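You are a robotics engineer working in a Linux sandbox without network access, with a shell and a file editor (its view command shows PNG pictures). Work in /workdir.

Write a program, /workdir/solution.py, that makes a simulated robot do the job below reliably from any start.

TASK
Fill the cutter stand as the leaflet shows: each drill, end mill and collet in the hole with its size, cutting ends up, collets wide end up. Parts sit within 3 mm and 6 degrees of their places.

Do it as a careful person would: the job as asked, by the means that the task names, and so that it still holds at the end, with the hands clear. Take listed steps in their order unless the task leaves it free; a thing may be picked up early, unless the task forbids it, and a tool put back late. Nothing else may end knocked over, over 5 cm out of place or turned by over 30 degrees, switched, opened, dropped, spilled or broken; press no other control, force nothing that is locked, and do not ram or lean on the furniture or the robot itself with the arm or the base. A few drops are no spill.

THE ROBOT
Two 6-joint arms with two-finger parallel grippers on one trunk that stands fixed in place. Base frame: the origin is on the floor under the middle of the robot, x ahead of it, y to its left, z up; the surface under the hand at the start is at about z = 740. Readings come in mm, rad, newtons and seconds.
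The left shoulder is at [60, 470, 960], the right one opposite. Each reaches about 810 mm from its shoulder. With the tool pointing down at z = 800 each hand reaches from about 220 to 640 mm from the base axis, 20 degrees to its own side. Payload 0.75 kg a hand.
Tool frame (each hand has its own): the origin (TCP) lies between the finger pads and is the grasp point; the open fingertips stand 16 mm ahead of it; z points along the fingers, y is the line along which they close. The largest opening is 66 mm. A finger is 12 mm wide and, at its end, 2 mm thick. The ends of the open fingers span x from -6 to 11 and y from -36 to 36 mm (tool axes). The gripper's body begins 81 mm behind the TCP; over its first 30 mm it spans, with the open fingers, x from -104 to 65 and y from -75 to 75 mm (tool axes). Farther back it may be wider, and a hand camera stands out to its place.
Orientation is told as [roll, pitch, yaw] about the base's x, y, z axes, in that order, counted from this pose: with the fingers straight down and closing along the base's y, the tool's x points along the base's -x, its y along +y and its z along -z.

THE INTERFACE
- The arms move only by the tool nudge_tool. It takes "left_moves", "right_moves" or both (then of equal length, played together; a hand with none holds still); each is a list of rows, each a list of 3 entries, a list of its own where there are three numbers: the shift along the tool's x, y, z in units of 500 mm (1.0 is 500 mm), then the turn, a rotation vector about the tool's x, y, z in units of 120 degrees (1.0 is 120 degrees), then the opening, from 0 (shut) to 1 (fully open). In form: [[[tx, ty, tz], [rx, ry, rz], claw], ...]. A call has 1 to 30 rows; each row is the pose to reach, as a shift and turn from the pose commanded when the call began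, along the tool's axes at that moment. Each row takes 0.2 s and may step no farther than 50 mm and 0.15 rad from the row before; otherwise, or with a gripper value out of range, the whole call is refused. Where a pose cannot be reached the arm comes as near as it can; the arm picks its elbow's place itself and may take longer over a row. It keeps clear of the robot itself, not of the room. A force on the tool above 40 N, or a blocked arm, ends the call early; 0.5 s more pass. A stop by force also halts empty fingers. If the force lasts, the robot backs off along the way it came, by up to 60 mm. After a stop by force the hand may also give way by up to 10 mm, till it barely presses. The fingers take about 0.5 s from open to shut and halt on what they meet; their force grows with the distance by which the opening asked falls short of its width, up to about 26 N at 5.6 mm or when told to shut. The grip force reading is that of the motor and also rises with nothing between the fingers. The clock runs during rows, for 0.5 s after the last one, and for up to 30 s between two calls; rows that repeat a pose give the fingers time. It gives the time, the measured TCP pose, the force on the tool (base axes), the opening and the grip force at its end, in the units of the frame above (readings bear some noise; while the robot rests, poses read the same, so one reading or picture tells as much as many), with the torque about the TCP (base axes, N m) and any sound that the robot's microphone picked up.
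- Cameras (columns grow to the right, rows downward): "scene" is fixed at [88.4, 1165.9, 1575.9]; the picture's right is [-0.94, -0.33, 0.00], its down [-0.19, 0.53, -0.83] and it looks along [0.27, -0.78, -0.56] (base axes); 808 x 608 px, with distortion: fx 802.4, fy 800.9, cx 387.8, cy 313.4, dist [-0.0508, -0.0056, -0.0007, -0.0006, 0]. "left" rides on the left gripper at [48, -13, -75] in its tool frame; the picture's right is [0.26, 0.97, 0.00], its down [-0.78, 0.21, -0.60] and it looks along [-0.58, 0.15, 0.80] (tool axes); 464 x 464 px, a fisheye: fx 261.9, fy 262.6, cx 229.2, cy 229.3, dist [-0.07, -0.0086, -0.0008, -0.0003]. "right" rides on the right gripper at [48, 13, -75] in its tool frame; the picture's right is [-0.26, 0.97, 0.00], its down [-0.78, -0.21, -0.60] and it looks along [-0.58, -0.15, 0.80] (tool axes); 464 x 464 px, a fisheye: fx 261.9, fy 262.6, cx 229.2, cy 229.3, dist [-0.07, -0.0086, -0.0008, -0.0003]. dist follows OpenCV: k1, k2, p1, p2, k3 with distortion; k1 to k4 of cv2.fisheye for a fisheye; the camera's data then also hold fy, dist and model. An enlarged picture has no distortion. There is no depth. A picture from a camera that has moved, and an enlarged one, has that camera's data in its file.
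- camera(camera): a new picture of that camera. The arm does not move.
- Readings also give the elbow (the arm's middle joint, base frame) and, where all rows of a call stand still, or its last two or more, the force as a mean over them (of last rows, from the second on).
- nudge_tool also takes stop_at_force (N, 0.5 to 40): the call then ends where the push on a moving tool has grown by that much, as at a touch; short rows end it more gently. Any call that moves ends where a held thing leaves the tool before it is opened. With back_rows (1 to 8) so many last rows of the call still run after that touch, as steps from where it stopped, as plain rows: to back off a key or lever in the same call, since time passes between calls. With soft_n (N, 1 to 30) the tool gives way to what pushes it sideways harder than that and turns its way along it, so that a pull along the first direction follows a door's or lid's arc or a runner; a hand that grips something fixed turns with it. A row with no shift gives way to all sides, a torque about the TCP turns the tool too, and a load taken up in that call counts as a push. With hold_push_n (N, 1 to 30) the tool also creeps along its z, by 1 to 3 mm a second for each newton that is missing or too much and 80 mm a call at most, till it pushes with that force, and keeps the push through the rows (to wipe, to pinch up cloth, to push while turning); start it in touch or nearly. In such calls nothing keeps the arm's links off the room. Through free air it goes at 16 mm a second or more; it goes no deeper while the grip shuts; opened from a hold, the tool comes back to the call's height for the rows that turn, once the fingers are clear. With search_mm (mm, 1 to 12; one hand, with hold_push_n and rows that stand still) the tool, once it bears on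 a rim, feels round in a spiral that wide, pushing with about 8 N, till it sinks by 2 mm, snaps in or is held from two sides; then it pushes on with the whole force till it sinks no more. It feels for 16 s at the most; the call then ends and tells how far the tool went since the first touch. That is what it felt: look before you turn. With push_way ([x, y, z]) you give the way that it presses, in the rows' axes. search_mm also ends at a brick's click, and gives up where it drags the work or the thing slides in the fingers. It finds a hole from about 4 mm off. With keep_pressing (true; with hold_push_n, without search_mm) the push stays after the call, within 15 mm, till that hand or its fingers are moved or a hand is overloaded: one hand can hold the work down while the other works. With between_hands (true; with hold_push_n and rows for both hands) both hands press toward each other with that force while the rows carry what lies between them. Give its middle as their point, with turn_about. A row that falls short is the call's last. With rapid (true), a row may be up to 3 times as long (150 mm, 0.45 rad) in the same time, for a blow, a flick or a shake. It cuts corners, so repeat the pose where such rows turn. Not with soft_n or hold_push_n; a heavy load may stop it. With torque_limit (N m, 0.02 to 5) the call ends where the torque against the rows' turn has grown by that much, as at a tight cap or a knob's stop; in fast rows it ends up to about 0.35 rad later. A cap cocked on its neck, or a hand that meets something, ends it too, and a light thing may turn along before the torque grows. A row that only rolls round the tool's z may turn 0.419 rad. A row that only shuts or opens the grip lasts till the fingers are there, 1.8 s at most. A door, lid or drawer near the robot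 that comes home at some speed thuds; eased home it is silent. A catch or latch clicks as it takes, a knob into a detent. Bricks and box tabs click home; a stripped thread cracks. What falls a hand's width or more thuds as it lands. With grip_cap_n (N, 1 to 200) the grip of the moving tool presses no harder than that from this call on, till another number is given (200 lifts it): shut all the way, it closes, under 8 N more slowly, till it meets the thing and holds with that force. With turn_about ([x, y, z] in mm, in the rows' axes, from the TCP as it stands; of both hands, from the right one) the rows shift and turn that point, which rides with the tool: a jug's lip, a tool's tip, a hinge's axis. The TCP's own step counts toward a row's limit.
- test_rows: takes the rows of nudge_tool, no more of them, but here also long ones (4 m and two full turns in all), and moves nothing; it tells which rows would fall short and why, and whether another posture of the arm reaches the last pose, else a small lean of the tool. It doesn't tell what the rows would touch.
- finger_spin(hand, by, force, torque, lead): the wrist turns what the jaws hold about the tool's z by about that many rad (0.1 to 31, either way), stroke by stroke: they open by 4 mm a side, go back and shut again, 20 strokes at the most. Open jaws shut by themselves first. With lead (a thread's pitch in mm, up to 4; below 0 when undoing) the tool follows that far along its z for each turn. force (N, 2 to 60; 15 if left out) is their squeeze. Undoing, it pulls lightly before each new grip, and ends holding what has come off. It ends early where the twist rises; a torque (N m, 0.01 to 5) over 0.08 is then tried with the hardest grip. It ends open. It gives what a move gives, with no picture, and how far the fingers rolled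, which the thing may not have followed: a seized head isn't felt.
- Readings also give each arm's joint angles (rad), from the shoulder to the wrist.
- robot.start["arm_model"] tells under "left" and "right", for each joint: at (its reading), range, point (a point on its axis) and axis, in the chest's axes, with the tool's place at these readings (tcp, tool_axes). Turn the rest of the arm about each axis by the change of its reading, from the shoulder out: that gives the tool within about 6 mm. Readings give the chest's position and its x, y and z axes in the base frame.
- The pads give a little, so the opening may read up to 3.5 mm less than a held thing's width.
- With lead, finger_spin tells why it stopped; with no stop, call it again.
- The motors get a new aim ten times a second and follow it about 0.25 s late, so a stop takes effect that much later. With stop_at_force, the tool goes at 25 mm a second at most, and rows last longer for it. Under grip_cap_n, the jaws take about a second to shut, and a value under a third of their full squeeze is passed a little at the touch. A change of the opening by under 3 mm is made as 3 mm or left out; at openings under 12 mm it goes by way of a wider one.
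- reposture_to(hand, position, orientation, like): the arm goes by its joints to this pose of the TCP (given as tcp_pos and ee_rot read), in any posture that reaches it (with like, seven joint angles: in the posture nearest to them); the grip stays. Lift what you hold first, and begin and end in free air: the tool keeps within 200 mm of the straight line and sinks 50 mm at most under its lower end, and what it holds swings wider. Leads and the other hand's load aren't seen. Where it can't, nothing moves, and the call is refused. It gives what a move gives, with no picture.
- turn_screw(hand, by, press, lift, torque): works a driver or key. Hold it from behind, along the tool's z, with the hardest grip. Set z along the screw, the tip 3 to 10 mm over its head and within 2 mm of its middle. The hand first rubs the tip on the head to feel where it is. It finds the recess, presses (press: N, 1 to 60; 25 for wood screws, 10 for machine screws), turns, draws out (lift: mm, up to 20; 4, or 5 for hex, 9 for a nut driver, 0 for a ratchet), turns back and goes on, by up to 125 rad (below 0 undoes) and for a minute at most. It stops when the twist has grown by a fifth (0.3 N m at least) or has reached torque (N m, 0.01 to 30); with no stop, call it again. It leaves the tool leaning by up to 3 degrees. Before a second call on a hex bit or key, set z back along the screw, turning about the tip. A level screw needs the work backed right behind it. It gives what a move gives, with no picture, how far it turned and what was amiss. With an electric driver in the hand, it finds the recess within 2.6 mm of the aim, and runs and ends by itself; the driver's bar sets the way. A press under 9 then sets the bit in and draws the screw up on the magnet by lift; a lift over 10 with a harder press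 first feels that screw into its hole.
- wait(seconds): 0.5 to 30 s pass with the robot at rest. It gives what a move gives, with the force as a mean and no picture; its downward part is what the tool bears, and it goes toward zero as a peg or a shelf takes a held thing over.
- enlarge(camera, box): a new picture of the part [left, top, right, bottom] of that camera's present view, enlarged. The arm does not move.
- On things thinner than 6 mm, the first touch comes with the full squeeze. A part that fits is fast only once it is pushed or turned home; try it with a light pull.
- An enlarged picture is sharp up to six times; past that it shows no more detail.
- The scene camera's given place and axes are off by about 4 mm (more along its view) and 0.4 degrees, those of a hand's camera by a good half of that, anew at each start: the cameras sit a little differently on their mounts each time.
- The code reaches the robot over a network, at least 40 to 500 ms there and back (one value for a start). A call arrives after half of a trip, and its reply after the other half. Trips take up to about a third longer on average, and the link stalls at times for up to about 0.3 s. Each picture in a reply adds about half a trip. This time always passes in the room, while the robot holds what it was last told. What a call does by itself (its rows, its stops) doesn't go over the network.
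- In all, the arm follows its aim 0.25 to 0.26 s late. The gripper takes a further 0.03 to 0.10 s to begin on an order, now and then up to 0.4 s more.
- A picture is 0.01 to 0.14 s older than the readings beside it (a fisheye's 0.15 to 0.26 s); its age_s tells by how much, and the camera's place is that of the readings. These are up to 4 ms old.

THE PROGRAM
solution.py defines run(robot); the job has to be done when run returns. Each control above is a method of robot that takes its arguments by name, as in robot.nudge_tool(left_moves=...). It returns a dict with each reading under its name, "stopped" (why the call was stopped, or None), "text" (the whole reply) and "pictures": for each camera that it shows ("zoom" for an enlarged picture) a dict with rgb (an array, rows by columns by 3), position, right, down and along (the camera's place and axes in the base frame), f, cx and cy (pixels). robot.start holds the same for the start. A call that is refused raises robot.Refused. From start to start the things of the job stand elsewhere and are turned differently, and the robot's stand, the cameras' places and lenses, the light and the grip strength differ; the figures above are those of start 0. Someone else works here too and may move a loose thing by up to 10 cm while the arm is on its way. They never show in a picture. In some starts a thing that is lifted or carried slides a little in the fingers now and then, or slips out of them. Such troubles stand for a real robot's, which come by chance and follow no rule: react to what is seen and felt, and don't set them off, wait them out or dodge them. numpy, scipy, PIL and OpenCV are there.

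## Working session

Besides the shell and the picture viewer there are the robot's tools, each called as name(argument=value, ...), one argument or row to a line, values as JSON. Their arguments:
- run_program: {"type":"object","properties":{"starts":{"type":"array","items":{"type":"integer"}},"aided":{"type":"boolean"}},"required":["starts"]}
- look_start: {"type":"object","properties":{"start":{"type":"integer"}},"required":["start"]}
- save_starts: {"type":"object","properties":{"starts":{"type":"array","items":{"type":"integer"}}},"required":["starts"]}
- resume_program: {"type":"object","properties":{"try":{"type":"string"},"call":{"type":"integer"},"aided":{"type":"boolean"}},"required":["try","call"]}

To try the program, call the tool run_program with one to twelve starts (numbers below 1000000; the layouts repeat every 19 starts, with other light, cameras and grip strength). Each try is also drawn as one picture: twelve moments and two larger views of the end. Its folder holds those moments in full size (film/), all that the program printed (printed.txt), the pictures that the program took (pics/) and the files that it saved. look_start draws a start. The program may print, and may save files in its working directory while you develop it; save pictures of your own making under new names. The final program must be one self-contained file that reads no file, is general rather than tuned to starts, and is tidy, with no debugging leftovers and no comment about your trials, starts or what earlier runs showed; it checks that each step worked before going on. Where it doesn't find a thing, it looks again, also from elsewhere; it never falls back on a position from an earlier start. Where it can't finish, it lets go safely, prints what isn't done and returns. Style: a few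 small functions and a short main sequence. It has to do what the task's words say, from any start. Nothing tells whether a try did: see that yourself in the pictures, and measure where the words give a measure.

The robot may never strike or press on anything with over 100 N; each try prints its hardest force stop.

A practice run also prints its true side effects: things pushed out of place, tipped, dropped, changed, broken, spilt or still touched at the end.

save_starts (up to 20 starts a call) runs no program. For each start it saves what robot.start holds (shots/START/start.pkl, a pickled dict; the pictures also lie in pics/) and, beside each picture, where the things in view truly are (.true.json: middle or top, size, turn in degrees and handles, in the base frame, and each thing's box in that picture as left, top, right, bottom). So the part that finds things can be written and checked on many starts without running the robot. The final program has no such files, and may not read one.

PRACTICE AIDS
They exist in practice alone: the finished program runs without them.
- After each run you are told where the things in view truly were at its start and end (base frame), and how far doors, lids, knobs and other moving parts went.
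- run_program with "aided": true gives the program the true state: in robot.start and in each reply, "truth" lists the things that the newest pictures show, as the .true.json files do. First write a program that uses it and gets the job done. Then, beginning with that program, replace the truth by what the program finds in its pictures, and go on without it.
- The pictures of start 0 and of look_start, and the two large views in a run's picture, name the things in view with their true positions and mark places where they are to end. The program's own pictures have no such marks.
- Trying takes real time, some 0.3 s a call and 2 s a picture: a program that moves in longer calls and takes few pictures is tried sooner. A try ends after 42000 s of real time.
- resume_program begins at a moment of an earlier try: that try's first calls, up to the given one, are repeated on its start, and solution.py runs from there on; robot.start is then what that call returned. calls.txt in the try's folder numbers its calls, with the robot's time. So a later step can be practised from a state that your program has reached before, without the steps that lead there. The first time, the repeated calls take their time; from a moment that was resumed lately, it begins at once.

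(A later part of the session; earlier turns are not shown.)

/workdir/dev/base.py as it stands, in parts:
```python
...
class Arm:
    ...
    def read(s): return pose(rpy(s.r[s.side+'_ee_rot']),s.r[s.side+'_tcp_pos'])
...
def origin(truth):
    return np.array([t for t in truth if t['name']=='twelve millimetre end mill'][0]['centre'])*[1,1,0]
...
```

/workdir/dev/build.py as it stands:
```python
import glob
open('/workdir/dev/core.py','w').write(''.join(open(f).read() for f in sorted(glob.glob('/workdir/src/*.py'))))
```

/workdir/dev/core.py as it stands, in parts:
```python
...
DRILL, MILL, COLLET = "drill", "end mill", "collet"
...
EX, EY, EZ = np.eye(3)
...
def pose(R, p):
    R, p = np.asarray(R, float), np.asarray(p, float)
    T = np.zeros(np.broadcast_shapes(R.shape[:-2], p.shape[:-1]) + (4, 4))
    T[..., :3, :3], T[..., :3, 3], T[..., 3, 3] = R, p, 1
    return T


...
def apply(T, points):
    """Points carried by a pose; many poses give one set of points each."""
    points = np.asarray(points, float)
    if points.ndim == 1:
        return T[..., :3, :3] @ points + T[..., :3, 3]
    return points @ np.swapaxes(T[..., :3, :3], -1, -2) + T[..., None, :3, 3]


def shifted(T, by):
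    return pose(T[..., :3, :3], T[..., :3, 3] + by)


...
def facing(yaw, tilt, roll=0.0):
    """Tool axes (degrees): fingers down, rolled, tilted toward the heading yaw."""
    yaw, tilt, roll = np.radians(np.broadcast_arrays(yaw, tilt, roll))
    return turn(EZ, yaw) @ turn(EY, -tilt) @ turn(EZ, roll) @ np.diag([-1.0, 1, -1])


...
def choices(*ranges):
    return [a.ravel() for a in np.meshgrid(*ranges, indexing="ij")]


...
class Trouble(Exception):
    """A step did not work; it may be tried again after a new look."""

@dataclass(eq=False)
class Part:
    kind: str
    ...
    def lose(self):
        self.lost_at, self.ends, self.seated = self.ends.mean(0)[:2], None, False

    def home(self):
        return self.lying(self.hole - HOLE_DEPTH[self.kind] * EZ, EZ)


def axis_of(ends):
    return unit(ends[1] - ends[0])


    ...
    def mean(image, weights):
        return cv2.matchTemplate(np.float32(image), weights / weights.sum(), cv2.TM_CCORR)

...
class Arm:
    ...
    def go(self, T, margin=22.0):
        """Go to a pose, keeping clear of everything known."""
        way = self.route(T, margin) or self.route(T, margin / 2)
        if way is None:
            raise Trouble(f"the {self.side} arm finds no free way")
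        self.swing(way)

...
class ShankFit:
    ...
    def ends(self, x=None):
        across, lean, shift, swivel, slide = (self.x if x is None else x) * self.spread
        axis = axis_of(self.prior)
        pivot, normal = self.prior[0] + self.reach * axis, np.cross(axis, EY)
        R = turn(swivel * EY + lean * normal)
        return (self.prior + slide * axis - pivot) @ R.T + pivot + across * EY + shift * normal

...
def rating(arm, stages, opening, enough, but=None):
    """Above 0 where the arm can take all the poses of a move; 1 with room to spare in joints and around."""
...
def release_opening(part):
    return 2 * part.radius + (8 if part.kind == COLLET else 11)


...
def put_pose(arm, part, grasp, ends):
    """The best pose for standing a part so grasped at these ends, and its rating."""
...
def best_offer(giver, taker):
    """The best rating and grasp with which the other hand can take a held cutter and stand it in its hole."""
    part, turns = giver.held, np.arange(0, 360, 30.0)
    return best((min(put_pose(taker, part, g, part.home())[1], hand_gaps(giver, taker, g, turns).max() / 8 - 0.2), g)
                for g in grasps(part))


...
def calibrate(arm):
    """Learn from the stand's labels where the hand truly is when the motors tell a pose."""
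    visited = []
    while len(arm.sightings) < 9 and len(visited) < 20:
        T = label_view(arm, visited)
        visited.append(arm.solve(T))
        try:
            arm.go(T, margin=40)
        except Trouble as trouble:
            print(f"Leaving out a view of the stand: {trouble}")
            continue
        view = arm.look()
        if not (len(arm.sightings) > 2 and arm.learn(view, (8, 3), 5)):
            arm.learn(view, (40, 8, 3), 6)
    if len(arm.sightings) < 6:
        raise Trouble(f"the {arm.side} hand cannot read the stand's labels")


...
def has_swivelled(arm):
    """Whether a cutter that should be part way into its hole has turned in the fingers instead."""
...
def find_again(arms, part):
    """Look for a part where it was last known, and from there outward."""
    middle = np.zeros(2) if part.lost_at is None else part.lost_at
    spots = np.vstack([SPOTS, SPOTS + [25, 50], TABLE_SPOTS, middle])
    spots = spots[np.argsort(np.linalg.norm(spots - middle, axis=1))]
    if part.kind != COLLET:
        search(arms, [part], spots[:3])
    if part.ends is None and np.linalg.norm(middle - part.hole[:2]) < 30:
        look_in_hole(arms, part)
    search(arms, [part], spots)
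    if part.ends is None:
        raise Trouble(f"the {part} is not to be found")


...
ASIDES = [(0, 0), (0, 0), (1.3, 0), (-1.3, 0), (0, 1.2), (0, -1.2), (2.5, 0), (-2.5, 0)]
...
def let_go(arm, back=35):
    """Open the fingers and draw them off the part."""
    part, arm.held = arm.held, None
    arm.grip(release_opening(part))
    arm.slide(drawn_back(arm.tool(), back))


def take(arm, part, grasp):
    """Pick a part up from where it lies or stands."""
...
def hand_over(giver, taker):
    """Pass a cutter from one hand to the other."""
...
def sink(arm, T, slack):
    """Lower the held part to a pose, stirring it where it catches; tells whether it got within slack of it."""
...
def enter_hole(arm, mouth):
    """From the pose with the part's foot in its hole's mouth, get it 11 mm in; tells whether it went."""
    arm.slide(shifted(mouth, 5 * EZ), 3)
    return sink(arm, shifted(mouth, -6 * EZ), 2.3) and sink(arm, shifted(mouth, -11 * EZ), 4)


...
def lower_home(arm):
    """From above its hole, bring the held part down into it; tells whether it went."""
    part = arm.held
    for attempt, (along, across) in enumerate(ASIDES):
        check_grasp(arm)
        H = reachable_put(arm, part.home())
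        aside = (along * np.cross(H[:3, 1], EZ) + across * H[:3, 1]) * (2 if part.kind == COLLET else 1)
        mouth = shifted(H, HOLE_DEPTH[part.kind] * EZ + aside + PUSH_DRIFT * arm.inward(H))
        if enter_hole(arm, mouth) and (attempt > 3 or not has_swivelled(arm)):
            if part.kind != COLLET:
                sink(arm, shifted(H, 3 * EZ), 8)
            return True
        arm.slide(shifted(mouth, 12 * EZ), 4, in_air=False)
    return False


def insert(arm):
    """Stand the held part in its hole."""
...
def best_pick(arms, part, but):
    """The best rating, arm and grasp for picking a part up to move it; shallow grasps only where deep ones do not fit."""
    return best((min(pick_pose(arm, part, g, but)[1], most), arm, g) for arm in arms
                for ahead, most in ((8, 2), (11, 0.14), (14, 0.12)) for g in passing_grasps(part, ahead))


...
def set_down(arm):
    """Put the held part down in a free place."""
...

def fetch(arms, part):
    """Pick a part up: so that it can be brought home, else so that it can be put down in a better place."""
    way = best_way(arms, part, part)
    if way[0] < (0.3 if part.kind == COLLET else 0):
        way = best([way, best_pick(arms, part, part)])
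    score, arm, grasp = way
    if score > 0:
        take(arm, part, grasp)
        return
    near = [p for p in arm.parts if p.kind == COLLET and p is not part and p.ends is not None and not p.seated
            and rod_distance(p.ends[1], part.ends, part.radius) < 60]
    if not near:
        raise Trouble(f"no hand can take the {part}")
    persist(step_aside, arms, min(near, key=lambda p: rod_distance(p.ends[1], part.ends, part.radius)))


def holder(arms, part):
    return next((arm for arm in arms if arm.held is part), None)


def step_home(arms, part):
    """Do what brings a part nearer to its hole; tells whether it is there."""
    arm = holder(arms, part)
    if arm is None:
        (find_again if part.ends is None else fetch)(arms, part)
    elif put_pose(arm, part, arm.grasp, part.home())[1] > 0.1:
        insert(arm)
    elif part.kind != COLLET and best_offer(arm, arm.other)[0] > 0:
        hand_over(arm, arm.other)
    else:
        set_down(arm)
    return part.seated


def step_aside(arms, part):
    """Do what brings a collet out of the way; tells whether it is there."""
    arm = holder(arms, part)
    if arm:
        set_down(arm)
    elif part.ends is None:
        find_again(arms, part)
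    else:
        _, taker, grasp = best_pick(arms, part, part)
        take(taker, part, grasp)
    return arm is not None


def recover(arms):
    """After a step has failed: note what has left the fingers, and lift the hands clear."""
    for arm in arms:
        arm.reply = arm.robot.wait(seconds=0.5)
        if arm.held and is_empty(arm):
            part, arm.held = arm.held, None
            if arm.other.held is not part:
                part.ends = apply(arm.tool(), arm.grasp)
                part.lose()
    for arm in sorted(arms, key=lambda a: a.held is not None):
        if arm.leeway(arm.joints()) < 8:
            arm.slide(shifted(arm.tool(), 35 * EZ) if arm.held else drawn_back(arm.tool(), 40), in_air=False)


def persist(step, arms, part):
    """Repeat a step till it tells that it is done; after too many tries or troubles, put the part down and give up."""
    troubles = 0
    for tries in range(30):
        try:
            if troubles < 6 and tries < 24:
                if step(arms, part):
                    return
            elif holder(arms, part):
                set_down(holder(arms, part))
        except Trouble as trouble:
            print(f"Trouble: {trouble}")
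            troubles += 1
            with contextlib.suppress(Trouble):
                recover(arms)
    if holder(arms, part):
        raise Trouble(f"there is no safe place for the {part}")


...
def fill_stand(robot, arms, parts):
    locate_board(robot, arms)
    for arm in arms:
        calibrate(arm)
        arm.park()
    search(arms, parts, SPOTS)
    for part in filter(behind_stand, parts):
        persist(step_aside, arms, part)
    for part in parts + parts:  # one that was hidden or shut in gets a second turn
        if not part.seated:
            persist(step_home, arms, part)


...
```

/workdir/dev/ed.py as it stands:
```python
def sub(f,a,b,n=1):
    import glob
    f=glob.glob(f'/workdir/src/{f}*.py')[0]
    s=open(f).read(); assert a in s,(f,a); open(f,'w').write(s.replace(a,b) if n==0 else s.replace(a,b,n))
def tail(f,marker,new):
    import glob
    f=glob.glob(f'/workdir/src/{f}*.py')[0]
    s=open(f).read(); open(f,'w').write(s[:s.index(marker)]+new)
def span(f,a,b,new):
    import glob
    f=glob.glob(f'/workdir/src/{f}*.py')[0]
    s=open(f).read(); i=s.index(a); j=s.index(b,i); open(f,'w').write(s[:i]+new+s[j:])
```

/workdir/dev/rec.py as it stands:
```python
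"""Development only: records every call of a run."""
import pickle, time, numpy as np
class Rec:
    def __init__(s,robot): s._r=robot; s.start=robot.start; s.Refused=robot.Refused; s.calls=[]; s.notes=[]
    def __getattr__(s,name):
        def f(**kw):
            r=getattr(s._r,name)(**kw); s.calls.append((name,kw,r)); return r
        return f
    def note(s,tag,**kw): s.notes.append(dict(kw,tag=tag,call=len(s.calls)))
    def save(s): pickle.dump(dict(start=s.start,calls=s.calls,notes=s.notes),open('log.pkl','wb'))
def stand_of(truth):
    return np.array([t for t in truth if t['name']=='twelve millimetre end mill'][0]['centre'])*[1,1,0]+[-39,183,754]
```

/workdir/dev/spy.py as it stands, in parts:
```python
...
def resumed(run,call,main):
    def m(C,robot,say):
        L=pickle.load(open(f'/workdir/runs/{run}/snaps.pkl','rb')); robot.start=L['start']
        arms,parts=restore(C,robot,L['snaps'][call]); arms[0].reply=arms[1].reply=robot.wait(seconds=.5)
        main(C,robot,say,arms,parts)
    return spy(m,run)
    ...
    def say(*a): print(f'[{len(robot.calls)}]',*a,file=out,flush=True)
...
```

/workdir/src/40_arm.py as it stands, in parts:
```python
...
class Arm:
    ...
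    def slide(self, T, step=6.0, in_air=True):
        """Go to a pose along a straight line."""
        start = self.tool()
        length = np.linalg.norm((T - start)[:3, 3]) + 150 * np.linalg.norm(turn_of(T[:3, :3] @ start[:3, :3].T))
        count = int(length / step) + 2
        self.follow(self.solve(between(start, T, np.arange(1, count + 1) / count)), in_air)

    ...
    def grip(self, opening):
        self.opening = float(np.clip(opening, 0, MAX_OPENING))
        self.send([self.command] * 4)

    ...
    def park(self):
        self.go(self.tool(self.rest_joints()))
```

```bash
cd /workdir; cat dev/ed.py dev/spy.py dev/sol_spy.py dev/e6.py dev/e7.py dev/sum.py; cat solution.py | head -50
```

```text
def sub(f,a,b,n=1):
    import glob
    f=glob.glob(f'/workdir/src/{f}*.py')[0]
    s=open(f).read(); assert a in s,(f,a); open(f,'w').write(s.replace(a,b) if n==0 else s.replace(a,b,n))
def tail(f,marker,new):
    import glob
    f=glob.glob(f'/workdir/src/{f}*.py')[0]
    s=open(f).read(); open(f,'w').write(s[:s.index(marker)]+new)
def span(f,a,b,new):
    import glob
    f=glob.glob(f'/workdir/src/{f}*.py')[0]
    s=open(f).read(); i=s.index(a); j=s.index(b,i); open(f,'w').write(s[:i]+new+s[j:])
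"""Development only: runs core with logging of its steps."""
import sys; sys.path.insert(0,'/workdir/dev')
import core, traceback, time, pickle
from core import *
from rec import *
np.set_printoptions(precision=1,suppress=True,linewidth=200)
W=dict(zip(range(6,17),'six seven eight nine ten eleven twelve thirteen fourteen fifteen sixteen'.split()))
def true_of(truth,p):
    n=f"{W[p.size]} millimetre {'jobber drill' if p.kind==DRILL else p.kind}"
    return next((t for t in truth or [] if t['name']==n),None)
import copy
def desc(g):
    ax=axis_of(g); t=-g[0,0]/ax[0]; return '%.0f/%.0f/%.0f'%(t,np.degrees(np.arctan2(-ax[2],-ax[0])),(g[0]+t*ax)[2])
def snapshot(arms):
    parts=arms[0].parts
    return copy.deepcopy(dict(parts=[dict(p.__dict__) for p in parts],arms=[dict({k:v for k,v in a.__dict__.items() if k not in('robot','parts','other','held','reply')},held=None if a.held is None else parts.index(a.held)) for a in arms]))
def restore(C,robot,snap):
    parts=[C.Part(d['kind'],d['size']) for d in snap['parts']]
    for p,d in zip(parts,snap['parts']):
        p.__dict__.update(copy.deepcopy(d))
        if 'taken_from' in d: p.first_place=d['taken_from']; p.lost_at=None if isinstance(d['last_seen'],tuple) else d['last_seen']
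    arms=[C.Arm(robot,s,parts) for s in('left','right')]; arms[0].other,arms[1].other=arms[::-1]
    for a,d in zip(arms,snap['arms']): a.__dict__.update(copy.deepcopy(d)); a.held=None if d['held'] is None else parts[d['held']]
    return arms,parts
def resumed(run,call,main):
    def m(C,robot,say):
        L=pickle.load(open(f'/workdir/runs/{run}/snaps.pkl','rb')); robot.start=L['start']
        arms,parts=restore(C,robot,L['snaps'][call]); arms[0].reply=arms[1].reply=robot.wait(seconds=.5)
        main(C,robot,say,arms,parts)
    return spy(m,run)
def spy(main=None,source=None):
  def run(robot):
    import importlib; importlib.reload(core); C=core
    robot=Rec(robot); out=open('out.txt','w'); t0=time.time()
    def say(*a): print(f'[{len(robot.calls)}]',*a,file=out,flush=True)
    def pr(*a): say('PRINT',*a); print(*a)
    C.print=pr
    start=pickle.load(open(f'/workdir/runs/{source}/snaps.pkl','rb'))['start'] if source else robot.start; snaps={}
    S=stand_of(start['truth'])+[.6,0,0] if start.get('truth') else None
    def err(p,ends):
        for c in robot.calls[::-1][:3]:
            t=true_of(c[2].get('truth'),p)
            if t and S is not None: return 'err',np.array(t['centre'])-S-ends.mean(0),'dtilt %.0f'%(t['tilt']-np.degrees(np.arccos(np.clip(axis_of(ends)[2],-1,1))))
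        return ()
    def hook(obj,name,after=None,before=None):
        f=getattr(obj,name)
        def g(*a,**k):
            if before: before(*a,**k)
            r=f(*a,**k)
            if after: after(r,*a,**k)
            return r
        setattr(obj,name,g)
    st={'ctx':None,'fit':[]}
    def viewed(v,arm,pic):
        robot.note('view',side=arm.side,ctx=st['ctx'],lens=pic,place=v.place,tool=v.tool,opening=v.opening,tint=v.tint,held=arm.held and (arm.held.kind,arm.held.size),grasp=arm.grasp,
                   parts={(p.kind,p.size):(p.ends,p.seated) for p in arm.parts},S=S); st['v']=v
    hook(C.Arm,'view_of',viewed)
    def learnt(r,arm,v,*a,**k):
        n=robot.notes[-1]
        if n['tag']=='view' and n['lens'] is v.lens: n['place'],n['tool']=v.place,v.tool
    hook(C.Arm,'learn',learnt)
    for name in ('calibrate','look_at','check_place','check_grasp','shows_seated','has_swivelled'):
        hook(C,name,before=lambda *a,name=name,**k: st.update(ctx=(name,*[(x.kind,x.size) for x in a if isinstance(x,C.Part)]),fit=[]))
    hook(C.ShankFit,'use_sides',lambda r,*a: st['fit'].append(round(float(r),2))); hook(C.ShankFit,'use_outer_rim',lambda r,*a: st['fit'].append(round(float(r),2))); hook(C.ShankFit,'use_first_rim',lambda r,*a: r or st['fit'].append('norim'))
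    hook(C,'trace_bar',lambda r,*a: st.update(bar=r)); hook(C,'find_bores',lambda r,*a: st.update(bores=r))
    hook(C,'calibrate',lambda r,arm: say('cal',arm.side,len(arm.sightings),arm.errors[18:21]))
    hook(C,'look_at',before=lambda arms,spot,known: say('look',spot))
    hook(C,'identify_collet',lambda p,arm,top: say('  collet',p,top[:2],[(round(b,1),round(float(s),2)) for _,b,s in st['bores']],*(err(p,p.ends) if p else ())))
    def cut(p,arm,bar):
        b=st['bar']; say('  cutter',p,bar.ends[:,:2].ravel(),b and b.whole,*(('dL %.1f dw %.1f'%(np.linalg.norm(np.diff(C.resting_ends(arm,st['v'],b.ends,p),axis=0))-p.length,b.width-p.size),*err(p,p.ends)) if p else ()))
    hook(C,'identify_cutter',cut)
    hook(C,'take',before=lambda arm,p,g: say('take',arm.side[0],p,p.ends.ravel(),desc(g)))
    hook(C,'check_place',lambda r,arm,p,T: say('  pre',st['fit'],*err(p,p.ends)))
    hook(C,'close_on',lambda r,arm,p: say('  gap',arm.side[0],arm.reading('finger_gap')))
    hook(C,'check_grasp',before=lambda arm,*a: st.update(g=arm.grasp),after=lambda r,arm,*a: say('  held',arm.side[0],st['fit'],'foot moved',arm.grasp[0]-st['g'][0],'gap',arm.reading('finger_gap'),*err(arm.held,apply(arm.tool(),arm.grasp))))
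    hook(C,'sink',lambda r,arm,*a: say('  sink',r,'stirred' if st.pop('stir',0) else '',apply(arm.tool(),arm.grasp[0])-arm.held.hole))
    hook(C.Arm,'stir',lambda *a: st.update(stir=1)); hook(C.ShankFit,'add',lambda r,f,*a: st.update(x=f.x*f.spread*[1,57,1,57,1]))
    hook(C,'has_swivelled',lambda r,arm: arm.held.kind==COLLET or say('  swivelled',r,st['fit'],st['x']))
    hook(C,'shows_seated',lambda r,arm,p: say('  seated',p,r,st['fit'],*err(p,p.home())))
    hook(C,'hand_over',before=lambda *a: say('  hand over')); hook(C,'relay_spot',lambda e,arm: say('  set down',e.ravel()))
    hook(C,'locate_fallen',lambda r,arm,pt,reach: say('  fallen? %.2f'%r[0],r[1].mean(0),'heading %.0f'%np.degrees(np.arctan2(*axis_of(r[1])[1::-1]))))
    for name in ('step_home','step_aside'): hook(C,name,before=lambda arms,p: snaps.update({len(robot.calls):snapshot(arms)}))
    def sent(*a,**k):
        t=robot.calls[-1][2]['text']
        for line in t.split('\n'):
            if any(w in line for w in ('heard','leant','stopped in','out of reach')): say('  !!',line[:200])
    f=C.Arm.send
    def send(self,*a,**k):
        try: f(self,*a,**k)
        finally: sent()
    C.Arm.send=send
    try: (main or (lambda C,r,say: C.run(r)))(C,robot,say)
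    except Exception: say(traceback.format_exc()); print('CRASH',traceback.format_exc()[-400:])
    finally: say('real time %.0f'%(time.time()-t0)); robot.save(); pickle.dump(dict(start=start,snaps=snaps),open('snaps.pkl','wb'))
  return run
import sys; sys.path.insert(0,'/workdir/dev')
from spy import spy
run=spy()
"""Practice harness: puts parts on the table beside the mat and takes pictures of them."""
import numpy as np
from spy import true_of
def lay(C,arms,p,xy,heading,up,say,head=False):
    C.persist(lambda arms,p: (C.fetch(arms,p) if p.ends is not None else C.find_again(arms,p)) or C.holder(arms,p),arms,p)
    arm=C.holder(arms,p)
    for h,dx in [(heading+k,dx) for dx in (0,-40,-80,40) for k in (0,20,-20,40,-40,60,-60,90,-90,130,-130)]:
        d=C.turn(C.EZ,np.radians(h))@C.EX; x,y=xy[0]+dx,xy[1]
        if p.kind==C.COLLET and heading==0: ends=p.lying(np.array([x,y,-14.+up]),C.EZ)
        elif p.kind==C.COLLET: ends=C.fallen_collet([x,y,-2+up],h)
        else: ends=p.lying(np.array([x,y,-14+p.radius+up])-d*p.length/2,d)
        T,s=C.pick_pose(arm,C.Part(p.kind,p.size,ends),arm.grasp,p)
        if s>.1: break
    else: raise C.Trouble('no way to lay it')
    arm.go(C.shifted(T,30*C.EZ)); arm.slide(T); p.ends=ends; C.let_go(arm); arm.slide(C.shifted(arm.tool(),40*C.EZ)); say('LAID',p,ends.ravel(),round(s,2))
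def gather(jobs,spots):
  def main(C,robot,say,arms,parts):
    P={(p.kind,p.size):p for p in parts}
    for name,*a in jobs:
        try: lay(C,arms,P[name],*a,say)
        except C.Trouble as t: say('no',t); C.recover(arms); [C.set_down(x) for x in arms if x.held]
    for spot in spots:
        spot=np.array(spot,float); arm=max(arms,key=lambda a:C.view_pose(a,spot)[1]); arm.other.park(); arm.grip(66); arm.go(C.view_pose(arm,spot)[0],margin=30); arm.look(); say('SPOT',spot)
        for name,xy,*a in jobs:
            if np.linalg.norm(spot-xy)<130: arm.zoom(C.box_round(P[name].ends,25))
    for a in arms: a.park()
  return main
"""Practice harness: enters one hole over and over with different presses."""
import numpy as np
def make(name,count,variants,seed=0):
  def main(C,robot,say,arms,parts):
    rng=np.random.default_rng(seed); p={(p.kind,p.size):p for p in parts}[name]; EZ=C.EZ
    arm=C.holder(arms,p); nominal=arm.grasp.copy(); st={}
    f=C.Arm.stir
    def stir(arm,a,b,pt):
        v=st['v']; i=arm.inward(a); st['n']+=1
        f(arm,C.shifted(a,v[0]*i+v[2]*EZ),C.shifted(b,v[1]*i+v[2]*EZ),pt)
    C.Arm.stir=stir
    arm.go(C.shifted(C.reachable_put(arm,p.home()),(C.HOLE_DEPTH[p.kind]+12)*EZ)); C.check_grasp(arm)
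    spin=np.arange(-90,91,5.); H0=C.reachable_put(arm,p.home())
    for k in range(count):
        before=arm.grasp.copy(); Ts=C.holding(p.home(),arm.grasp,spin); H=Ts[np.abs(Ts[:,:3,1]-H0[:3,1]).sum(1).argmin()]
        st.update(v=variants[rng.integers(len(variants))],n=0); aside=np.append(rng.normal(0,.8,2),0)
        mouth=C.shifted(H,C.HOLE_DEPTH[p.kind]*EZ+aside+C.PUSH_DRIFT*arm.inward(H))
        ok=C.enter_hole(arm,mouth); foot=C.apply(arm.tool(),arm.grasp[0])-p.hole
        arm.look(); robot.note('entered',ok=ok,k=k)
        arm.slide(C.shifted(mouth,12*EZ),4,in_air=False); C.check_grasp(arm)
        say('TRIAL',st['v'],st['n'],ok,'out %.1f'%(-foot@arm.inward(H)),'moved %.1f'%np.linalg.norm(arm.grasp[0]-before[0]),'slid %.1f'%((arm.grasp[0]-before[0])@C.axis_of(before)),'aside %.1f %.1f'%(-aside@arm.inward(H),aside@np.cross(EZ,arm.inward(H))))
        if np.linalg.norm(arm.grasp[0]-nominal[0])>4:
            st.update(v=variants[-1],n=0)
            for _ in range(8):
                Ts=C.holding(p.home(),arm.grasp,spin); H=Ts[np.abs(Ts[:,:3,1]-H0[:3,1]).sum(1).argmin()]
                mouth=C.shifted(H,C.HOLE_DEPTH[p.kind]*EZ+np.append(rng.normal(0,.5,2),0)+C.PUSH_DRIFT*arm.inward(H))
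                if C.enter_hole(arm,mouth): break
                arm.slide(C.shifted(mouth,12*EZ),4,in_air=False); C.check_grasp(arm)
            else: return
            C.sink(arm,C.shifted(H,3*EZ),8); arm.held=None; p.ends=p.home(); arm.grip(C.release_opening(p)); arm.slide(H0); C.close_on(arm,p)
            arm.slide(C.shifted(H0,(C.HOLE_DEPTH[p.kind]+12)*EZ),4,in_air=False); arm.grasp=nominal.copy(); C.check_grasp(arm)
  return main
"""usage: sum.py NNN - a short account of each try of a batch"""
import sys,glob,re,numpy as np
for r in sorted(glob.glob(f'/workdir/runs/{sys.argv[1]}_*')):
    t=open(r+'/out.txt').read().split('\n')
    print(r.split('/')[-1],'retries',sum('sink False' in l or 'swivelled True' in l for l in t),'handovers',sum('hand over' in l for l in t),'set downs',sum('set down' in l for l in t))
    for l in t:
        m=re.search(r'moved \[(.*?)\]',l)
        if 'PRINT' in l or '!!' in l or 'Error' in l or ('seated' in l and 'False' in l) or 'norim' in l or (m and np.linalg.norm(np.array(m.group(1).split(),float))>5): print('   ',l[:150])
import sys; sys.path.insert(0,'/workdir/dev')
from spy import resumed
import e7,importlib; importlib.reload(e7)
run=resumed('032_start122',227,e7.make(('drill',12),70,[(0,0,0),(2.5,5,0),(1.2,3,0)]))
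```

```bash
cd /workdir/dev; cat > e_.py <<'EOF'
from ed import *
sub('60','''        if enter_hole(arm, mouth) and (attempt > 3 or not has_swivelled(arm)):
            if part.kind != COLLET:
                sink(arm, shifted(H, 3 * EZ), 8)
            return True
''','''        if enter_hole(arm, mouth) and (attempt > 3 or not has_swivelled(arm)):
            if part.kind == COLLET or sink(arm, shifted(H, 3 * EZ), 8) or attempt > 3:
                return True
''')
sub('60','''def fetch(arms, part):''','''def leave_on_mat(arm):
    """Where no good place will do: lower the held part onto the mat in front of the stand, and let go."""
    yaw, tilt, roll, y = choices(np.arange(-90, 91, 30), np.arange(-30, 61, 15), [-30, 0, 30], np.arange(-120, 121, 60))
    T, balls = pose(facing(yaw, tilt, roll), np.c_[0 * y - 140, y, 0 * y]), arm.balls()
    T[:, 2, 3] = 1 - (apply(T, balls[:, :3])[..., 2] - balls[:, 3]).min(1)
    drop = apply(T, arm.grasp.mean(0))[:, 2]
    score = np.minimum(rating(arm, [shifted(T, 8 * EZ), shifted(T, 40 * EZ)], release_opening(arm.held), 8.0), 0.3)
    T = T[(score - drop / 200).argmax()]
    arm.other.park()
    arm.go(shifted(T, 40 * EZ))
    arm.slide(T, 3, in_air=False)
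    arm.held.ends = apply(T, arm.grasp)
    arm.held.lose()
    let_go(arm)


def fetch(arms, part):''')
span('60','def step_home(','def recover(','''def step_home(arms, part):
    """Do what brings a part nearer to its hole; tells whether it is there, or nowhere to be found."""
    arm = holder(arms, part)
    if arm is None:
        (find_again if part.ends is None else fetch)(arms, part)
    elif put_pose(arm, part, arm.grasp, part.home())[1] > 0.1:
        insert(arm)
    elif part.kind != COLLET and best_offer(arm, arm.other)[0] > 0:
        hand_over(arm, arm.other)
    else:
        set_down(arm)
    return part.seated or part.ends is None


def step_aside(arms, part):
    """Do what brings a collet out of the way; tells whether it is there, or nowhere to be found."""
    arm = holder(arms, part)
    if arm:
        set_down(arm)
    elif part.ends is None:
        find_again(arms, part)
    else:
        _, taker, grasp = best_pick(arms, part, part)
        take(taker, part, grasp)
    return arm is not None or part.ends is None


''')
tail('60','def persist(','''def attempt(arms, step, *arguments):
    """Tells whether a step finished its work, or None if it failed."""
    try:
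        return bool(step(*arguments))
    except FAILURES as failure:
        print(f"Trouble: {failure}")
        with contextlib.suppress(Trouble):
            recover(arms)
        return None


def persist(step, arms, part):
    """Repeat a step till it tells that it is done; after too many tries or failures, put the part down."""
    outcomes = []
    while not any(outcomes) and len(outcomes) < 24 and outcomes.count(None) < 6:
        outcomes.append(attempt(arms, step, arms, part))
    for put_down in (set_down, set_down, leave_on_mat, leave_on_mat):
        if holder(arms, part):
            attempt(arms, put_down, holder(arms, part))
    if holder(arms, part):
        raise Trouble(f"there is no safe place for the {part}")
''')
sub('58','''    if part.ends is None:
        raise Trouble(f"the {part} is not to be found")
''','')
sub('35','''@dataclass(eq=False)
class Part:''','''# How a step can fail; the last two come from a picture that a fit can make nothing of
FAILURES = (Trouble, ValueError, IndexError)


@dataclass(eq=False)
class Part:''')
sub('56','''        except Trouble as trouble:
            print(f"Could not look at a spot: {trouble}")''','''        except FAILURES as failure:
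            print(f"Could not look at a spot: {failure}")''')
sub('70','''    for part in parts + parts:  # one that was hidden or shut in gets a second turn''','''    for part in 3 * parts:  # one that was hidden or shut in gets further turns''')
sub('60','for attempt, (along, across) in enumerate(ASIDES):','for misses, (along, across) in enumerate(ASIDES):')
sub('60','(attempt > 3 or not has_swivelled(arm))','(misses > 3 or not has_swivelled(arm))')
sub('60','8) or attempt > 3:','8) or misses > 3:')
EOF
python3 e_.py && cd .. && python3 dev/build.py; cat dev/e4.py | head -40; grep -n "take\|LAID\|SPOT\|no " runs/036_start140/out.txt | head -40; sed -n 1,60p runs/034_start140/out.txt | cut -c1-160 | grep -v "look\|cal"
```

```text
"""Practice harness: lets go of parts while they are carried, to exercise the recovery."""
import numpy as np
def make(names,seed,drops=1):
  def main(C,robot,say,arms,parts):
    rng=np.random.default_rng(seed); st={'left':0}
    f=C.Arm.send
    def send(arm,commands):
        if arm.held and not arm.other.held and st['left'] and len(commands)>9 and arm.opening==0 and rng.random()<.45:
            st['left']-=1; k=int(rng.integers(3,len(commands)-2))
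            f(arm,commands[:k]); say('  DROP',arm.held,C.apply(arm.tool(),arm.grasp).ravel())
            arm.opening=2*arm.held.radius+4; f(arm,[arm.command]*4); arm.opening=0; f(arm,[arm.command]*4)
            raise C.Trouble('let go by the harness')
        f(arm,commands)
    C.Arm.send=send
    for p in parts:
        if not p.seated and (names is None or (p.kind,p.size) in names):
            st['left']=drops
            g=C.find_again
            def once(arms,part,n=[0]):
                try: g(arms,part)
                except C.Trouble: raise KeyError
            C.find_again=once
            try: C.persist(C.step_home,arms,p)
            except KeyError: say('  NOT FOUND',p)
            C.find_again=g
            from spy import true_of
            say('RESULT',p,p.seated)
    for a in arms: a.park()
    print([str(p) for p in parts if not p.seated])
  return main
1:[1] take l 9 mm drill [-98.2 388.5  18.2  26.8 388.5  18.2] 70/28/5
4:[10] no no way to lay it
6:[16] take l 8 mm drill [-96.8 283.6  17.5  20.2 284.1  17.5] 56/28/5
9:[25] no no way to lay it
11:[31] take l 7 mm drill [-94.9 213.2  16.7  14.1 213.5  16.7] 56/28/5
14:[39] no no way to lay it
16:[45] take l 6 mm drill [-91.7 353.9  16.    1.3 353.9  16. ] 50/36/5
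19:[53] no no way to lay it
21:[59] take r 16 mm end mill [  -6.9 -261.8   23.1   85.  -263.6   23.1] 47/-0/8
24:[73] LAID 16 mm end mill [  16.8 -434.3   -3.   103.2 -465.7   -3. ] 0.23
25:[73] take r 6 mm end mill [  11.5 -222.3   16.    68.5 -223.2   16. ] 28/-0/8
36:[96] take r 6 mm end mill [  11.1 -223.2   16.    68.1 -223.1   16. ] 29/-10/8
39:[104] no no way to lay it
41:[110] take r 6 mm collet [ -89.  -383.2    0.   -89.  -383.2   34. ] 31/80/5
45:[119] no no way to lay it
47:[125] take r 16 mm collet [-137.7 -386.     0.  -137.7 -386.    34. ] 31/50/5
51:[141] LAID 16 mm collet [ -60. -510.  -11.  -60. -510.   23.] 1.08
52:[141] take r 12 mm collet [ -63.9 -340.1    0.   -63.9 -340.1   34. ] 31/50/5
56:[157] LAID 12 mm collet [  34.2 -504.2   -1.4   45.8 -535.8    3.4] 0.52
57:[162] SPOT [-110.  300.]
58:[166] SPOT [ 50. 300.]
59:[171] SPOT [-110.  480.]
60:[177] SPOT [ 50. 480.]
61:[184] SPOT [  50. -320.]
62:[189] SPOT [-110. -320.]
63:[194] SPOT [  50. -480.]
64:[203] SPOT [-110. -480.]
[77]   cutter 12 mm drill [-104.7  318.6   46.2  319.1] True dL -0.7 dw -0.7
[78]   cutter 11 mm drill [-101.5  247.9   39.   248.8] True dL -1.8 dw -1.3
[79]   cutter 6 mm drill [-91.2 352.4   1.2 351.8] True dL -1.4 dw -0.3 err [-0.4 -0.9 -0. ] dtilt 0
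[80]   cutter 8 mm drill [-96.8 283.1  18.7 282.9] True dL -0.8 dw -0.5 err [ 0.7 -0.8  0.5] dtilt 0
[81]   cutter None [-97.  388.5  22.5 388.5] False
[82]   cutter 10 mm drill [-100.7  177.5   32.3  178.1] True dL -1.4 dw -0.4
[83]   cutter 7 mm drill [-93.  212.6  11.  213.4] True dL -1.5 dw -0.9 err [-0.2 -0.4  0.3] dtilt 0
[89]   cutter 9 mm drill [-97.  387.7  22.  387.8] True dL -2.1 dw -0.4 err [ 0.1 -0.5 -0.2] dtilt 0
[95]   collet None [  36.4 -388. ] []
[96]   cutter 8 mm end mill [   7.8 -383.7   69.7 -383.2] True dL 0.1 dw -0.3 err [-1.8  0.4  0.5] dtilt 0
[97]   cutter 10 mm end mill [   2.8 -303.3   75.8 -303.1] True dL 0.7 dw -1.0 err [-1.6 -0.   0.1] dtilt 0
[98]   cutter 14 mm end mill [  -5.8 -344.4   84.2 -343.8] True dL 1.6 dw -0.5 err [-1.   0.3  0.3] dtilt 0
[99]   cutter 16 mm end mill [  -9.2 -260.8   86.7 -263.4] True dL 2.4 dw -0.3 err [-0.6 -0.3 -0.1] dtilt 0
[100]   cutter 6 mm end mill [  11.  -223.4   67.5 -224.7] True dL 0.5 dw -0.1 err [-1.6 -0.3 -0. ] dtilt 0
[106]   collet 10 mm collet [ -35.6 -222.4] [(np.float64(9.9), 0.97)] err [-0.4  0.4  0. ] dtilt 0
[107]   collet 8 mm collet [ -64.4 -275.2] [(np.float64(8.2), 0.98)] err [-0.6  0.6  0. ] dtilt 0
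[108]   collet 12 mm collet [ -64.4 -340.8] [(np.float64(12.1), 0.97)] err [-0.6  0.1  0. ] dtilt 0
[109]   collet 16 mm collet [-138.  -386.4] [(np.float64(16.1), 0.94)] err [-1.  0.  0.] dtilt 0
[110]   collet 6 mm collet [ -90.  -383.2] [(np.float64(6.2), 0.97)] err [-0.7  0.2  0. ] dtilt 0
[116]   cutter 12 mm end mill [  -2.6 -182.9   80.9 -183.8] True dL 0.8 dw -1.3 err [-1.2 -0.1 -0.3] dtilt 0
[121]   collet 14 mm collet [-126. -120.] [(np.float64(14.0), 0.98)] err [-0.3  0.3  0. ] dtilt 0
[121] take l 9 mm drill [-98.2 388.5  18.2  26.8 388.5  18.2] 70/28/5
[126]   pre [0.88, 0.87] err [-0.7  0.3 -0.1] dtilt 0
[129]   gap l 7.8
[136]   held l [0.88, 0.89, 0.89] foot moved [0.7 0.9 1.1] gap 7.8 err [0.3 0.2 1.3] dtilt -1
[139]   sink True stirred [-0.8 -0.4 -8.7]
[140]   sink True  [ -1.    0.7 -12.1]
[141]   swivelled False [0.88] [ 0.1  0.1 -0.7 -0.4  0. ]
[142]   sink True  [ -0.5   0.6 -28.5]
[146]   seated 9 mm drill True [0.9] err [0.4 0.  0. ] dtilt 0
[146] take l 8 mm drill [-96.8 283.6  17.5  20.2 284.1  17.5] 56/28/5
[152]   pre [0.64, 0.81] err [-0.1 -1.1  0.7] dtilt 0
[155]   gap l 6.8
[162]   held l [0.76, 0.79, 0.78] foot moved [ 0.8  0.6 -1. ] gap 6.8 err [ 1.2 -0.6  0.5] dtilt -0
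[164]   sink True  [-1.3  0.3 -7.5]
[165]   sink True  [ -1.3   0.6 -12.6]
[166]   swivelled False [0.78] [-0.2 -0.5 -0.8 -1.3  0. ]
[167]   sink True  [ -0.3  -0.4 -27.7]
[171]   seated 8 mm drill True [0.81] err [0.4 0.  0. ] dtilt 0
[171] take l 7 mm drill [-94.9 213.2  16.7  14.1 213.5  16.7] 56/28/5
[177]   pre [0.85, 0.86] err [-0.4  0.4  0.3] dtilt 0
[180]   gap l 5.8
[186]   held l [0.91, 0.92, 0.92] foot moved [-0.6  0.9 -0. ] gap 5.8 err [0.  0.1 0.9] dtilt -1
[188]   sink True  [ 0.3  0.2 -5.4]
[189]   sink True  [ 0.3  0.5 -9.9]
[190]   swivelled False [0.92] [-0.   0.   0.1 -0.1 -0. ]
[191]   sink True  [  0.3   0.1 -27.7]
[195]   seated 7 mm drill True [0.92] err [0.4 0.  0. ] dtilt 0
[195] take l 6 mm drill [-91.7 353.9  16.    1.3 353.9  16. ] 50/36/5
[200]   pre [0.7, 0.79] err [-0.8  0.3 -0. ] dtilt 0
[203]   gap l 4.8
[210]   held l [0.89, 0.89, 0.89] foot moved [-0.5  0.9 -0.5] gap 4.8 err [0.5 0.  1.2] dtilt 0
```

View /workdir/start0/pics/000_scene.png

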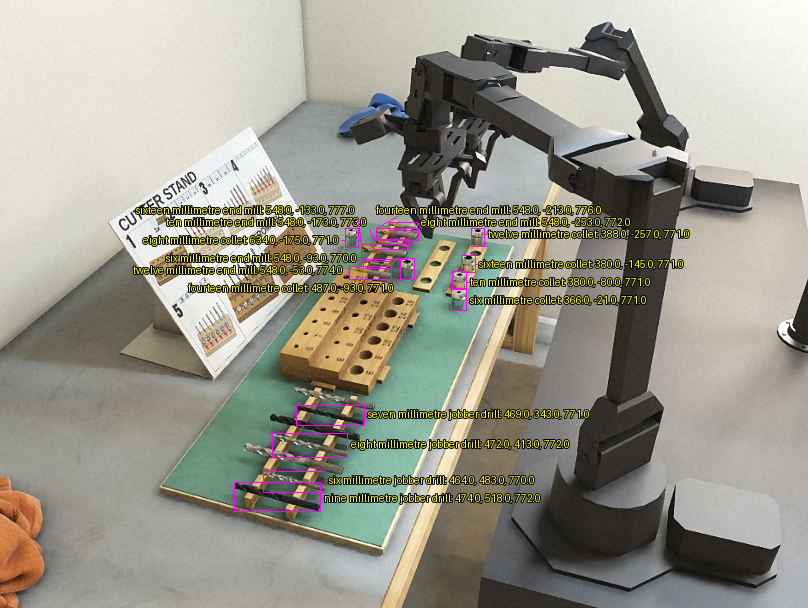

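```bash
cd /workdir; for r in 032_start115 032_start117 032_start120 032_start123 032_start126; do echo $r; grep "take . \(16 mm end mill\|6 mm collet\)" runs/$r/out.txt | cut -c1-120; done; cat dev/show.py dev/trk.py
```

```text
032_start115
032_start117
[308] take r 16 mm end mill [  -8.7 -262.3   23.1   83.3 -263.5   23.1] 49/-0/8
[553] take r 6 mm collet [-128.9 -339.6    0.  -128.9 -339.6   34. ] 31/60/5
[570] take l 6 mm collet [-120.   30.    0. -120.   30.   34.] 31/40/5
032_start120
032_start123
032_start126
[288] take r 16 mm end mill [  -8.9 -262.9   23.1   83.  -263.8   23.1] 49/-0/8
[516] take r 6 mm collet [-155.7 -372.9    0.  -155.7 -372.9   34. ] 31/50/5
[537] take r 6 mm collet [-156.7 -371.     0.  -156.7 -371.    34. ] 31/60/5
[551] take l 6 mm collet [-120. -150.    0. -120. -150.   34.] 31/80/5
"""usage: show.py run first last [pics]"""
from replay import *
r,a,b=sys.argv[1],int(sys.argv[2]),int(sys.argv[3]); L=load(r); ims=[];lab=[]
np.set_printoptions(precision=1,suppress=True,linewidth=200)
for k in range(a,b+1):
    n,kw,x=L['calls'][k-1]
    for c,p in x.get('pictures',{}).items(): ims.append(p['rgb']); lab.append('%d %s'%(k,c))
    if len(sys.argv)>4: continue
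    side=[s for s in('left','right') if s+'_moves' in kw]
    print(k,n[:5],*[(s[0],len(kw[s+'_moves'])) for s in side],*[f"{s[0]} {x[s+'_tcp_pos']} F{x[s+'_wrist_force']} gap {x[s+'_finger_gap']} {x[s+'_grip_force']}N" for s in('left','right') if s+'_tcp_pos' in x],x.get('stopped') or '',[l[:90] for l in x['text'].split('\n') if 'heard' in l] or '')
if ims: mont(ims,min(len(ims),5),'a',(380,380),lab)
"""usage: trk.py run 'name part'  - prints where the truth of a thing changes"""
from replay import *
L=load(sys.argv[1]); last=None
for k,(n,kw,x) in enumerate(L['calls']):
    t=next((t for t in x.get('truth') or [] if sys.argv[2] in t['name'] and t['name'].startswith(sys.argv[2][:3])),None)
    if t and (last is None or np.abs(np.subtract(t['centre'],last)).max()>2): print(k+1,x.get('t'),t['centre'],t['tilt']); last=t['centre']grep: runs/032_start115/out.txt: No such file or directory
grep: runs/032_start120/out.txt: No such file or directory
grep: runs/032_start123/out.txt: No such file or directory
```

```bash
cd /workdir; cat > dev/e8.py <<'EOF'
"""Practice harness: lets go of parts over the table beside the mat, then has the program bring them home."""
import numpy as np
def drop(C,arms,p,xy,height,rng,say):
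    C.persist(lambda arms,p: (C.fetch(arms,p) if p.ends is not None else C.find_again(arms,p)) or C.holder(arms,p),arms,p)
    arm=C.holder(arms,p); origin=p.ends.mean(0)[:2]
    if arm.sign*xy[1]<0: xy=(xy[0],-xy[1]); origin=np.array([origin[0],np.sign(xy[1])*max(abs(origin[1]),300)])
    yaw,tilt,roll=C.choices(np.arange(-90,91,15),np.arange(-30,61,15),np.arange(-90,91,30))
    R=C.facing(yaw,tilt,roll); T=C.pose(R,np.array([*xy,0.])-R@arm.grasp.mean(0)); b=arm.balls()
    T[:,2,3]+=C.TABLE+height-(C.apply(T,b[:,:3])[...,2]-b[:,3]).min(1)
    s=np.minimum(C.rating(arm,[T,C.shifted(T,40*C.EZ)],40,2.),.3)+rng.random(len(T))*.1
    if p.kind!=C.COLLET: s-=np.abs((R@C.axis_of(arm.grasp))[:,2])
    T=T[s.argmax()]; arm.other.park(); arm.go(C.shifted(T,40*C.EZ)); arm.slide(T); e=C.apply(T,arm.grasp)
    arm.held=None; arm.grip(50); arm.slide(C.shifted(T,50*C.EZ)); p.ends=None; p.lost_at=origin; say('DROPPED',p,e.ravel())
def make(jobs,seed=0):
  def main(C,robot,say,arms,parts):
    rng=np.random.default_rng(seed); P={(p.kind,p.size):p for p in parts}
    for name,xy,h in jobs:
        p=P[name]
        try: drop(C,arms,p,xy,h,rng,say)
        except C.Trouble as t: say('no',t); C.recover(arms)
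        C.persist(C.step_home,arms,p); say('RESULT',p,p.seated); print(p,p.seated)
    for a in arms: a.park()
  return main
EOF
cat > solution.py <<'EOF'
import sys; sys.path.insert(0,'/workdir/dev')
from spy import resumed
import e8,importlib; importlib.reload(e8)
c='collet'
run=resumed('032_start117',553,e8.make([((c,6),(-100,-450),6),((c,8),(0,-470),15),((c,10),(-150,-480),25),((c,12),(60,-450),10),((c,14),(-60,-520),20),((c,16),(-120,-440),12)]))
EOF
```

```text
(no output)
```

resume_program(
  try="032_start117",
  call=553,
  aided=true,
)

```text
start 117: the program ran to its end; ended at 1482 s after 17 calls; force stops 0; side effects: none; picture: runs/038_start117/film.png
truly, at the start (base frame, mm): six millimetre collet middle [330.0, -310.0, 771.0], turned -90.0 degrees; eight millimetre collet middle [568.0, -355.0, 771.0], turned -28.0 degrees; ten millimetre collet middle [346.0, -42.0, 771.0], turned 65.0 degrees; twelve millimetre collet middle [594.0, -276.0, 771.0], turned 62.0 degrees; fourteen millimetre collet middle [359.0, -205.0, 771.0], turned 134.0 degrees; sixteen millimetre collet middle [399.0, -352.0, 771.0], turned -59.0 degrees; six millimetre end mill middle [498.0, -193.0, 770.0], turned -90.0 degrees; eight millimetre end mill middle [498.0, -353.0, 772.0], turned -90.0 degrees; ten millimetre end mill middle [498.0, -273.0, 773.0], turned -90.0 degrees; twelve millimetre end mill middle [498.0, -153.0, 774.0], turned -90.0 degrees; fourteen millimetre end mill middle [498.0, -313.0, 776.0], turned -90.0 degrees; sixteen millimetre end mill middle [498.0, -233.0, 777.0], turned -90.0 degrees; six millimetre jobber drill middle [414.0, 383.0, 770.0], turned -90.0 degrees; seven millimetre jobber drill middle [419.0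, 243.0, 771.0], turned -90.0 degrees; eight millimetre jobber drill middle [422.0, 313.0, 772.0], turned -90.0 degrees; nine millimetre jobber drill middle [424.0, 418.0, 772.0], turned -90.0 degrees
truly, at the end (base frame, mm): six millimetre collet middle [342.0, 59.0, 771.0], turned -26.0 degrees; eight millimetre collet middle [568.0, -355.0, 771.0], turned -29.0 degrees; ten millimetre collet middle [346.0, -42.0, 771.0], turned 65.0 degrees; twelve millimetre collet middle [594.0, -276.0, 771.0], turned 62.0 degrees; fourteen millimetre collet middle [359.0, -205.0, 771.0], turned 134.0 degrees; sixteen millimetre collet middle [399.0, -352.0, 771.0], turned -59.0 degrees; six millimetre end mill middle [468.0, 135.0, 798.0], turned 160.0 degrees; eight millimetre end mill middle [467.0, 93.0, 801.0], turned 165.0 degrees; ten millimetre end mill middle [467.0, 51.0, 806.0], turned -6.0 degrees; twelve millimetre end mill middle [467.0, 9.0, 811.0], turned 93.0 degrees; fourteen millimetre end mill middle [467.0, -33.0, 813.0], turned -95.0 degrees; sixteen millimetre end mill middle [467.0, -75.0, 816.0], turned 149.0 degrees; six millimetre jobber drill middle [518.0, 141.0, 820.0], turned -88.0 degrees; seven millimetre jobber drill middle [517.0, 104.0, 828.0], turned -97.0 degrees; eight millimetre jobber drill middle [517.0, 67.0, 832.0], turned -100.0 degrees; nine millimetre jobber drill middle [517.0, 30.0, 836.0], turned -95.0 degrees
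CRASH say,arms,parts)
    ~~~~^^^^^^^^^^^^^^^^^^^^^^^^
  File "/workdir/dev/e8.py", line 19, in main
    try: drop(C,arms,p,xy,h,rng,say)
         ~~~~^^^^^^^^^^^^^^^^^^^^^^^
  File "/workdir/dev/e8.py", line 6, in drop
    if arm.sign*xy[1]<0: xy=(xy[0],-xy[1]); origin=np.array([origin[0],np.sign(xy[1])*max(abs(origin[1]),300)])
       ^^^^^^^^
AttributeError: 'NoneType' object has no attribute 'sign'
```

```bash
cd /workdir; python3 - <<'EOF'
s=open('dev/e8.py').read()
s=s.replace("""    C.persist(lambda arms,p: (C.fetch(arms,p) if p.ends is not None else C.find_again(arms,p)) or C.holder(arms,p),arms,p)
""","""    for _ in range(8):
        if not C.holder(arms,p): C.attempt(arms,C.step_home,arms,p)
""")
open('dev/e8.py','w').write(s)
EOF
cat solution.py; ls runs | tail -3
```

```text
import sys; sys.path.insert(0,'/workdir/dev')
from spy import resumed
import e8,importlib; importlib.reload(e8)
c='collet'
run=resumed('032_start117',553,e8.make([((c,6),(-100,-450),6),((c,8),(0,-470),15),((c,10),(-150,-480),25),((c,12),(60,-450),10),((c,14),(-60,-520),20),((c,16),(-120,-440),12)]))
036_start140
037_start122
038_start117
```

resume_program(
  try="032_start117",
  call=553,
  aided=true,
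)

```text
start 117: the program ran to its end; ended at 2444 s after 428 calls; force stops 0; side effects: none; picture: runs/039_start117/film.png
truly, at the start (base frame, mm): six millimetre collet middle [330.0, -310.0, 771.0], turned -90.0 degrees; eight millimetre collet middle [568.0, -355.0, 771.0], turned -28.0 degrees; ten millimetre collet middle [346.0, -42.0, 771.0], turned 65.0 degrees; twelve millimetre collet middle [594.0, -276.0, 771.0], turned 62.0 degrees; fourteen millimetre collet middle [359.0, -205.0, 771.0], turned 134.0 degrees; sixteen millimetre collet middle [399.0, -352.0, 771.0], turned -59.0 degrees; six millimetre end mill middle [498.0, -193.0, 770.0], turned -90.0 degrees; eight millimetre end mill middle [498.0, -353.0, 772.0], turned -90.0 degrees; ten millimetre end mill middle [498.0, -273.0, 773.0], turned -90.0 degrees; twelve millimetre end mill middle [498.0, -153.0, 774.0], turned -90.0 degrees; fourteen millimetre end mill middle [498.0, -313.0, 776.0], turned -90.0 degrees; sixteen millimetre end mill middle [498.0, -233.0, 777.0], turned -90.0 degrees; six millimetre jobber drill middle [414.0, 383.0, 770.0], turned -90.0 degrees; seven millimetre jobber drill middle [419.0, 243.0, 771.0], turned -90.0 degrees; eight millimetre jobber drill middle [422.0, 313.0, 772.0], turned -90.0 degrees; nine millimetre jobber drill middle [424.0, 418.0, 772.0], turned -90.0 degrees
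truly, at the end (base frame, mm): six millimetre collet middle [417.0, 135.0, 779.0], turned -113.0 degrees; eight millimetre collet middle [417.0, 93.0, 779.0], turned -60.0 degrees; ten millimetre collet middle [418.0, 51.0, 779.0], turned 108.0 degrees; twelve millimetre collet middle [417.0, 9.0, 779.0], turned 85.0 degrees; fourteen millimetre collet middle [417.0, -33.0, 779.0], turned 6.0 degrees; sixteen millimetre collet middle [417.0, -75.0, 779.0], turned 89.0 degrees; six millimetre end mill middle [468.0, 135.0, 798.0], turned 160.0 degrees; eight millimetre end mill middle [467.0, 93.0, 801.0], turned 165.0 degrees; ten millimetre end mill middle [467.0, 51.0, 806.0], turned -6.0 degrees; twelve millimetre end mill middle [467.0, 9.0, 811.0], turned 93.0 degrees; fourteen millimetre end mill middle [467.0, -33.0, 813.0], turned -95.0 degrees; sixteen millimetre end mill middle [467.0, -75.0, 816.0], turned 149.0 degrees; six millimetre jobber drill middle [518.0, 141.0, 820.0], turned -88.0 degrees; seven millimetre jobber drill middle [517.0, 104.0, 828.0], turned -97.0 degrees; eight millimetre jobber drill middle [517.0, 67.0, 832.0], turned -100.0 degrees; nine millimetre jobber drill middle [517.0, 30.0, 836.0], turned -95.0 degrees
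6 mm collet True
Trouble: the right arm stopped: stopped in row 7 (right hand): the held thing left the tool; the commanded pose is now the measured one
Trouble: the right arm stopped: stopped in row 10 (right hand): the held thing left the tool; the commanded pose is now the measured one
8 mm collet True
10 mm collet True
12 mm collet True
14 mm collet True
16 mm collet True
```

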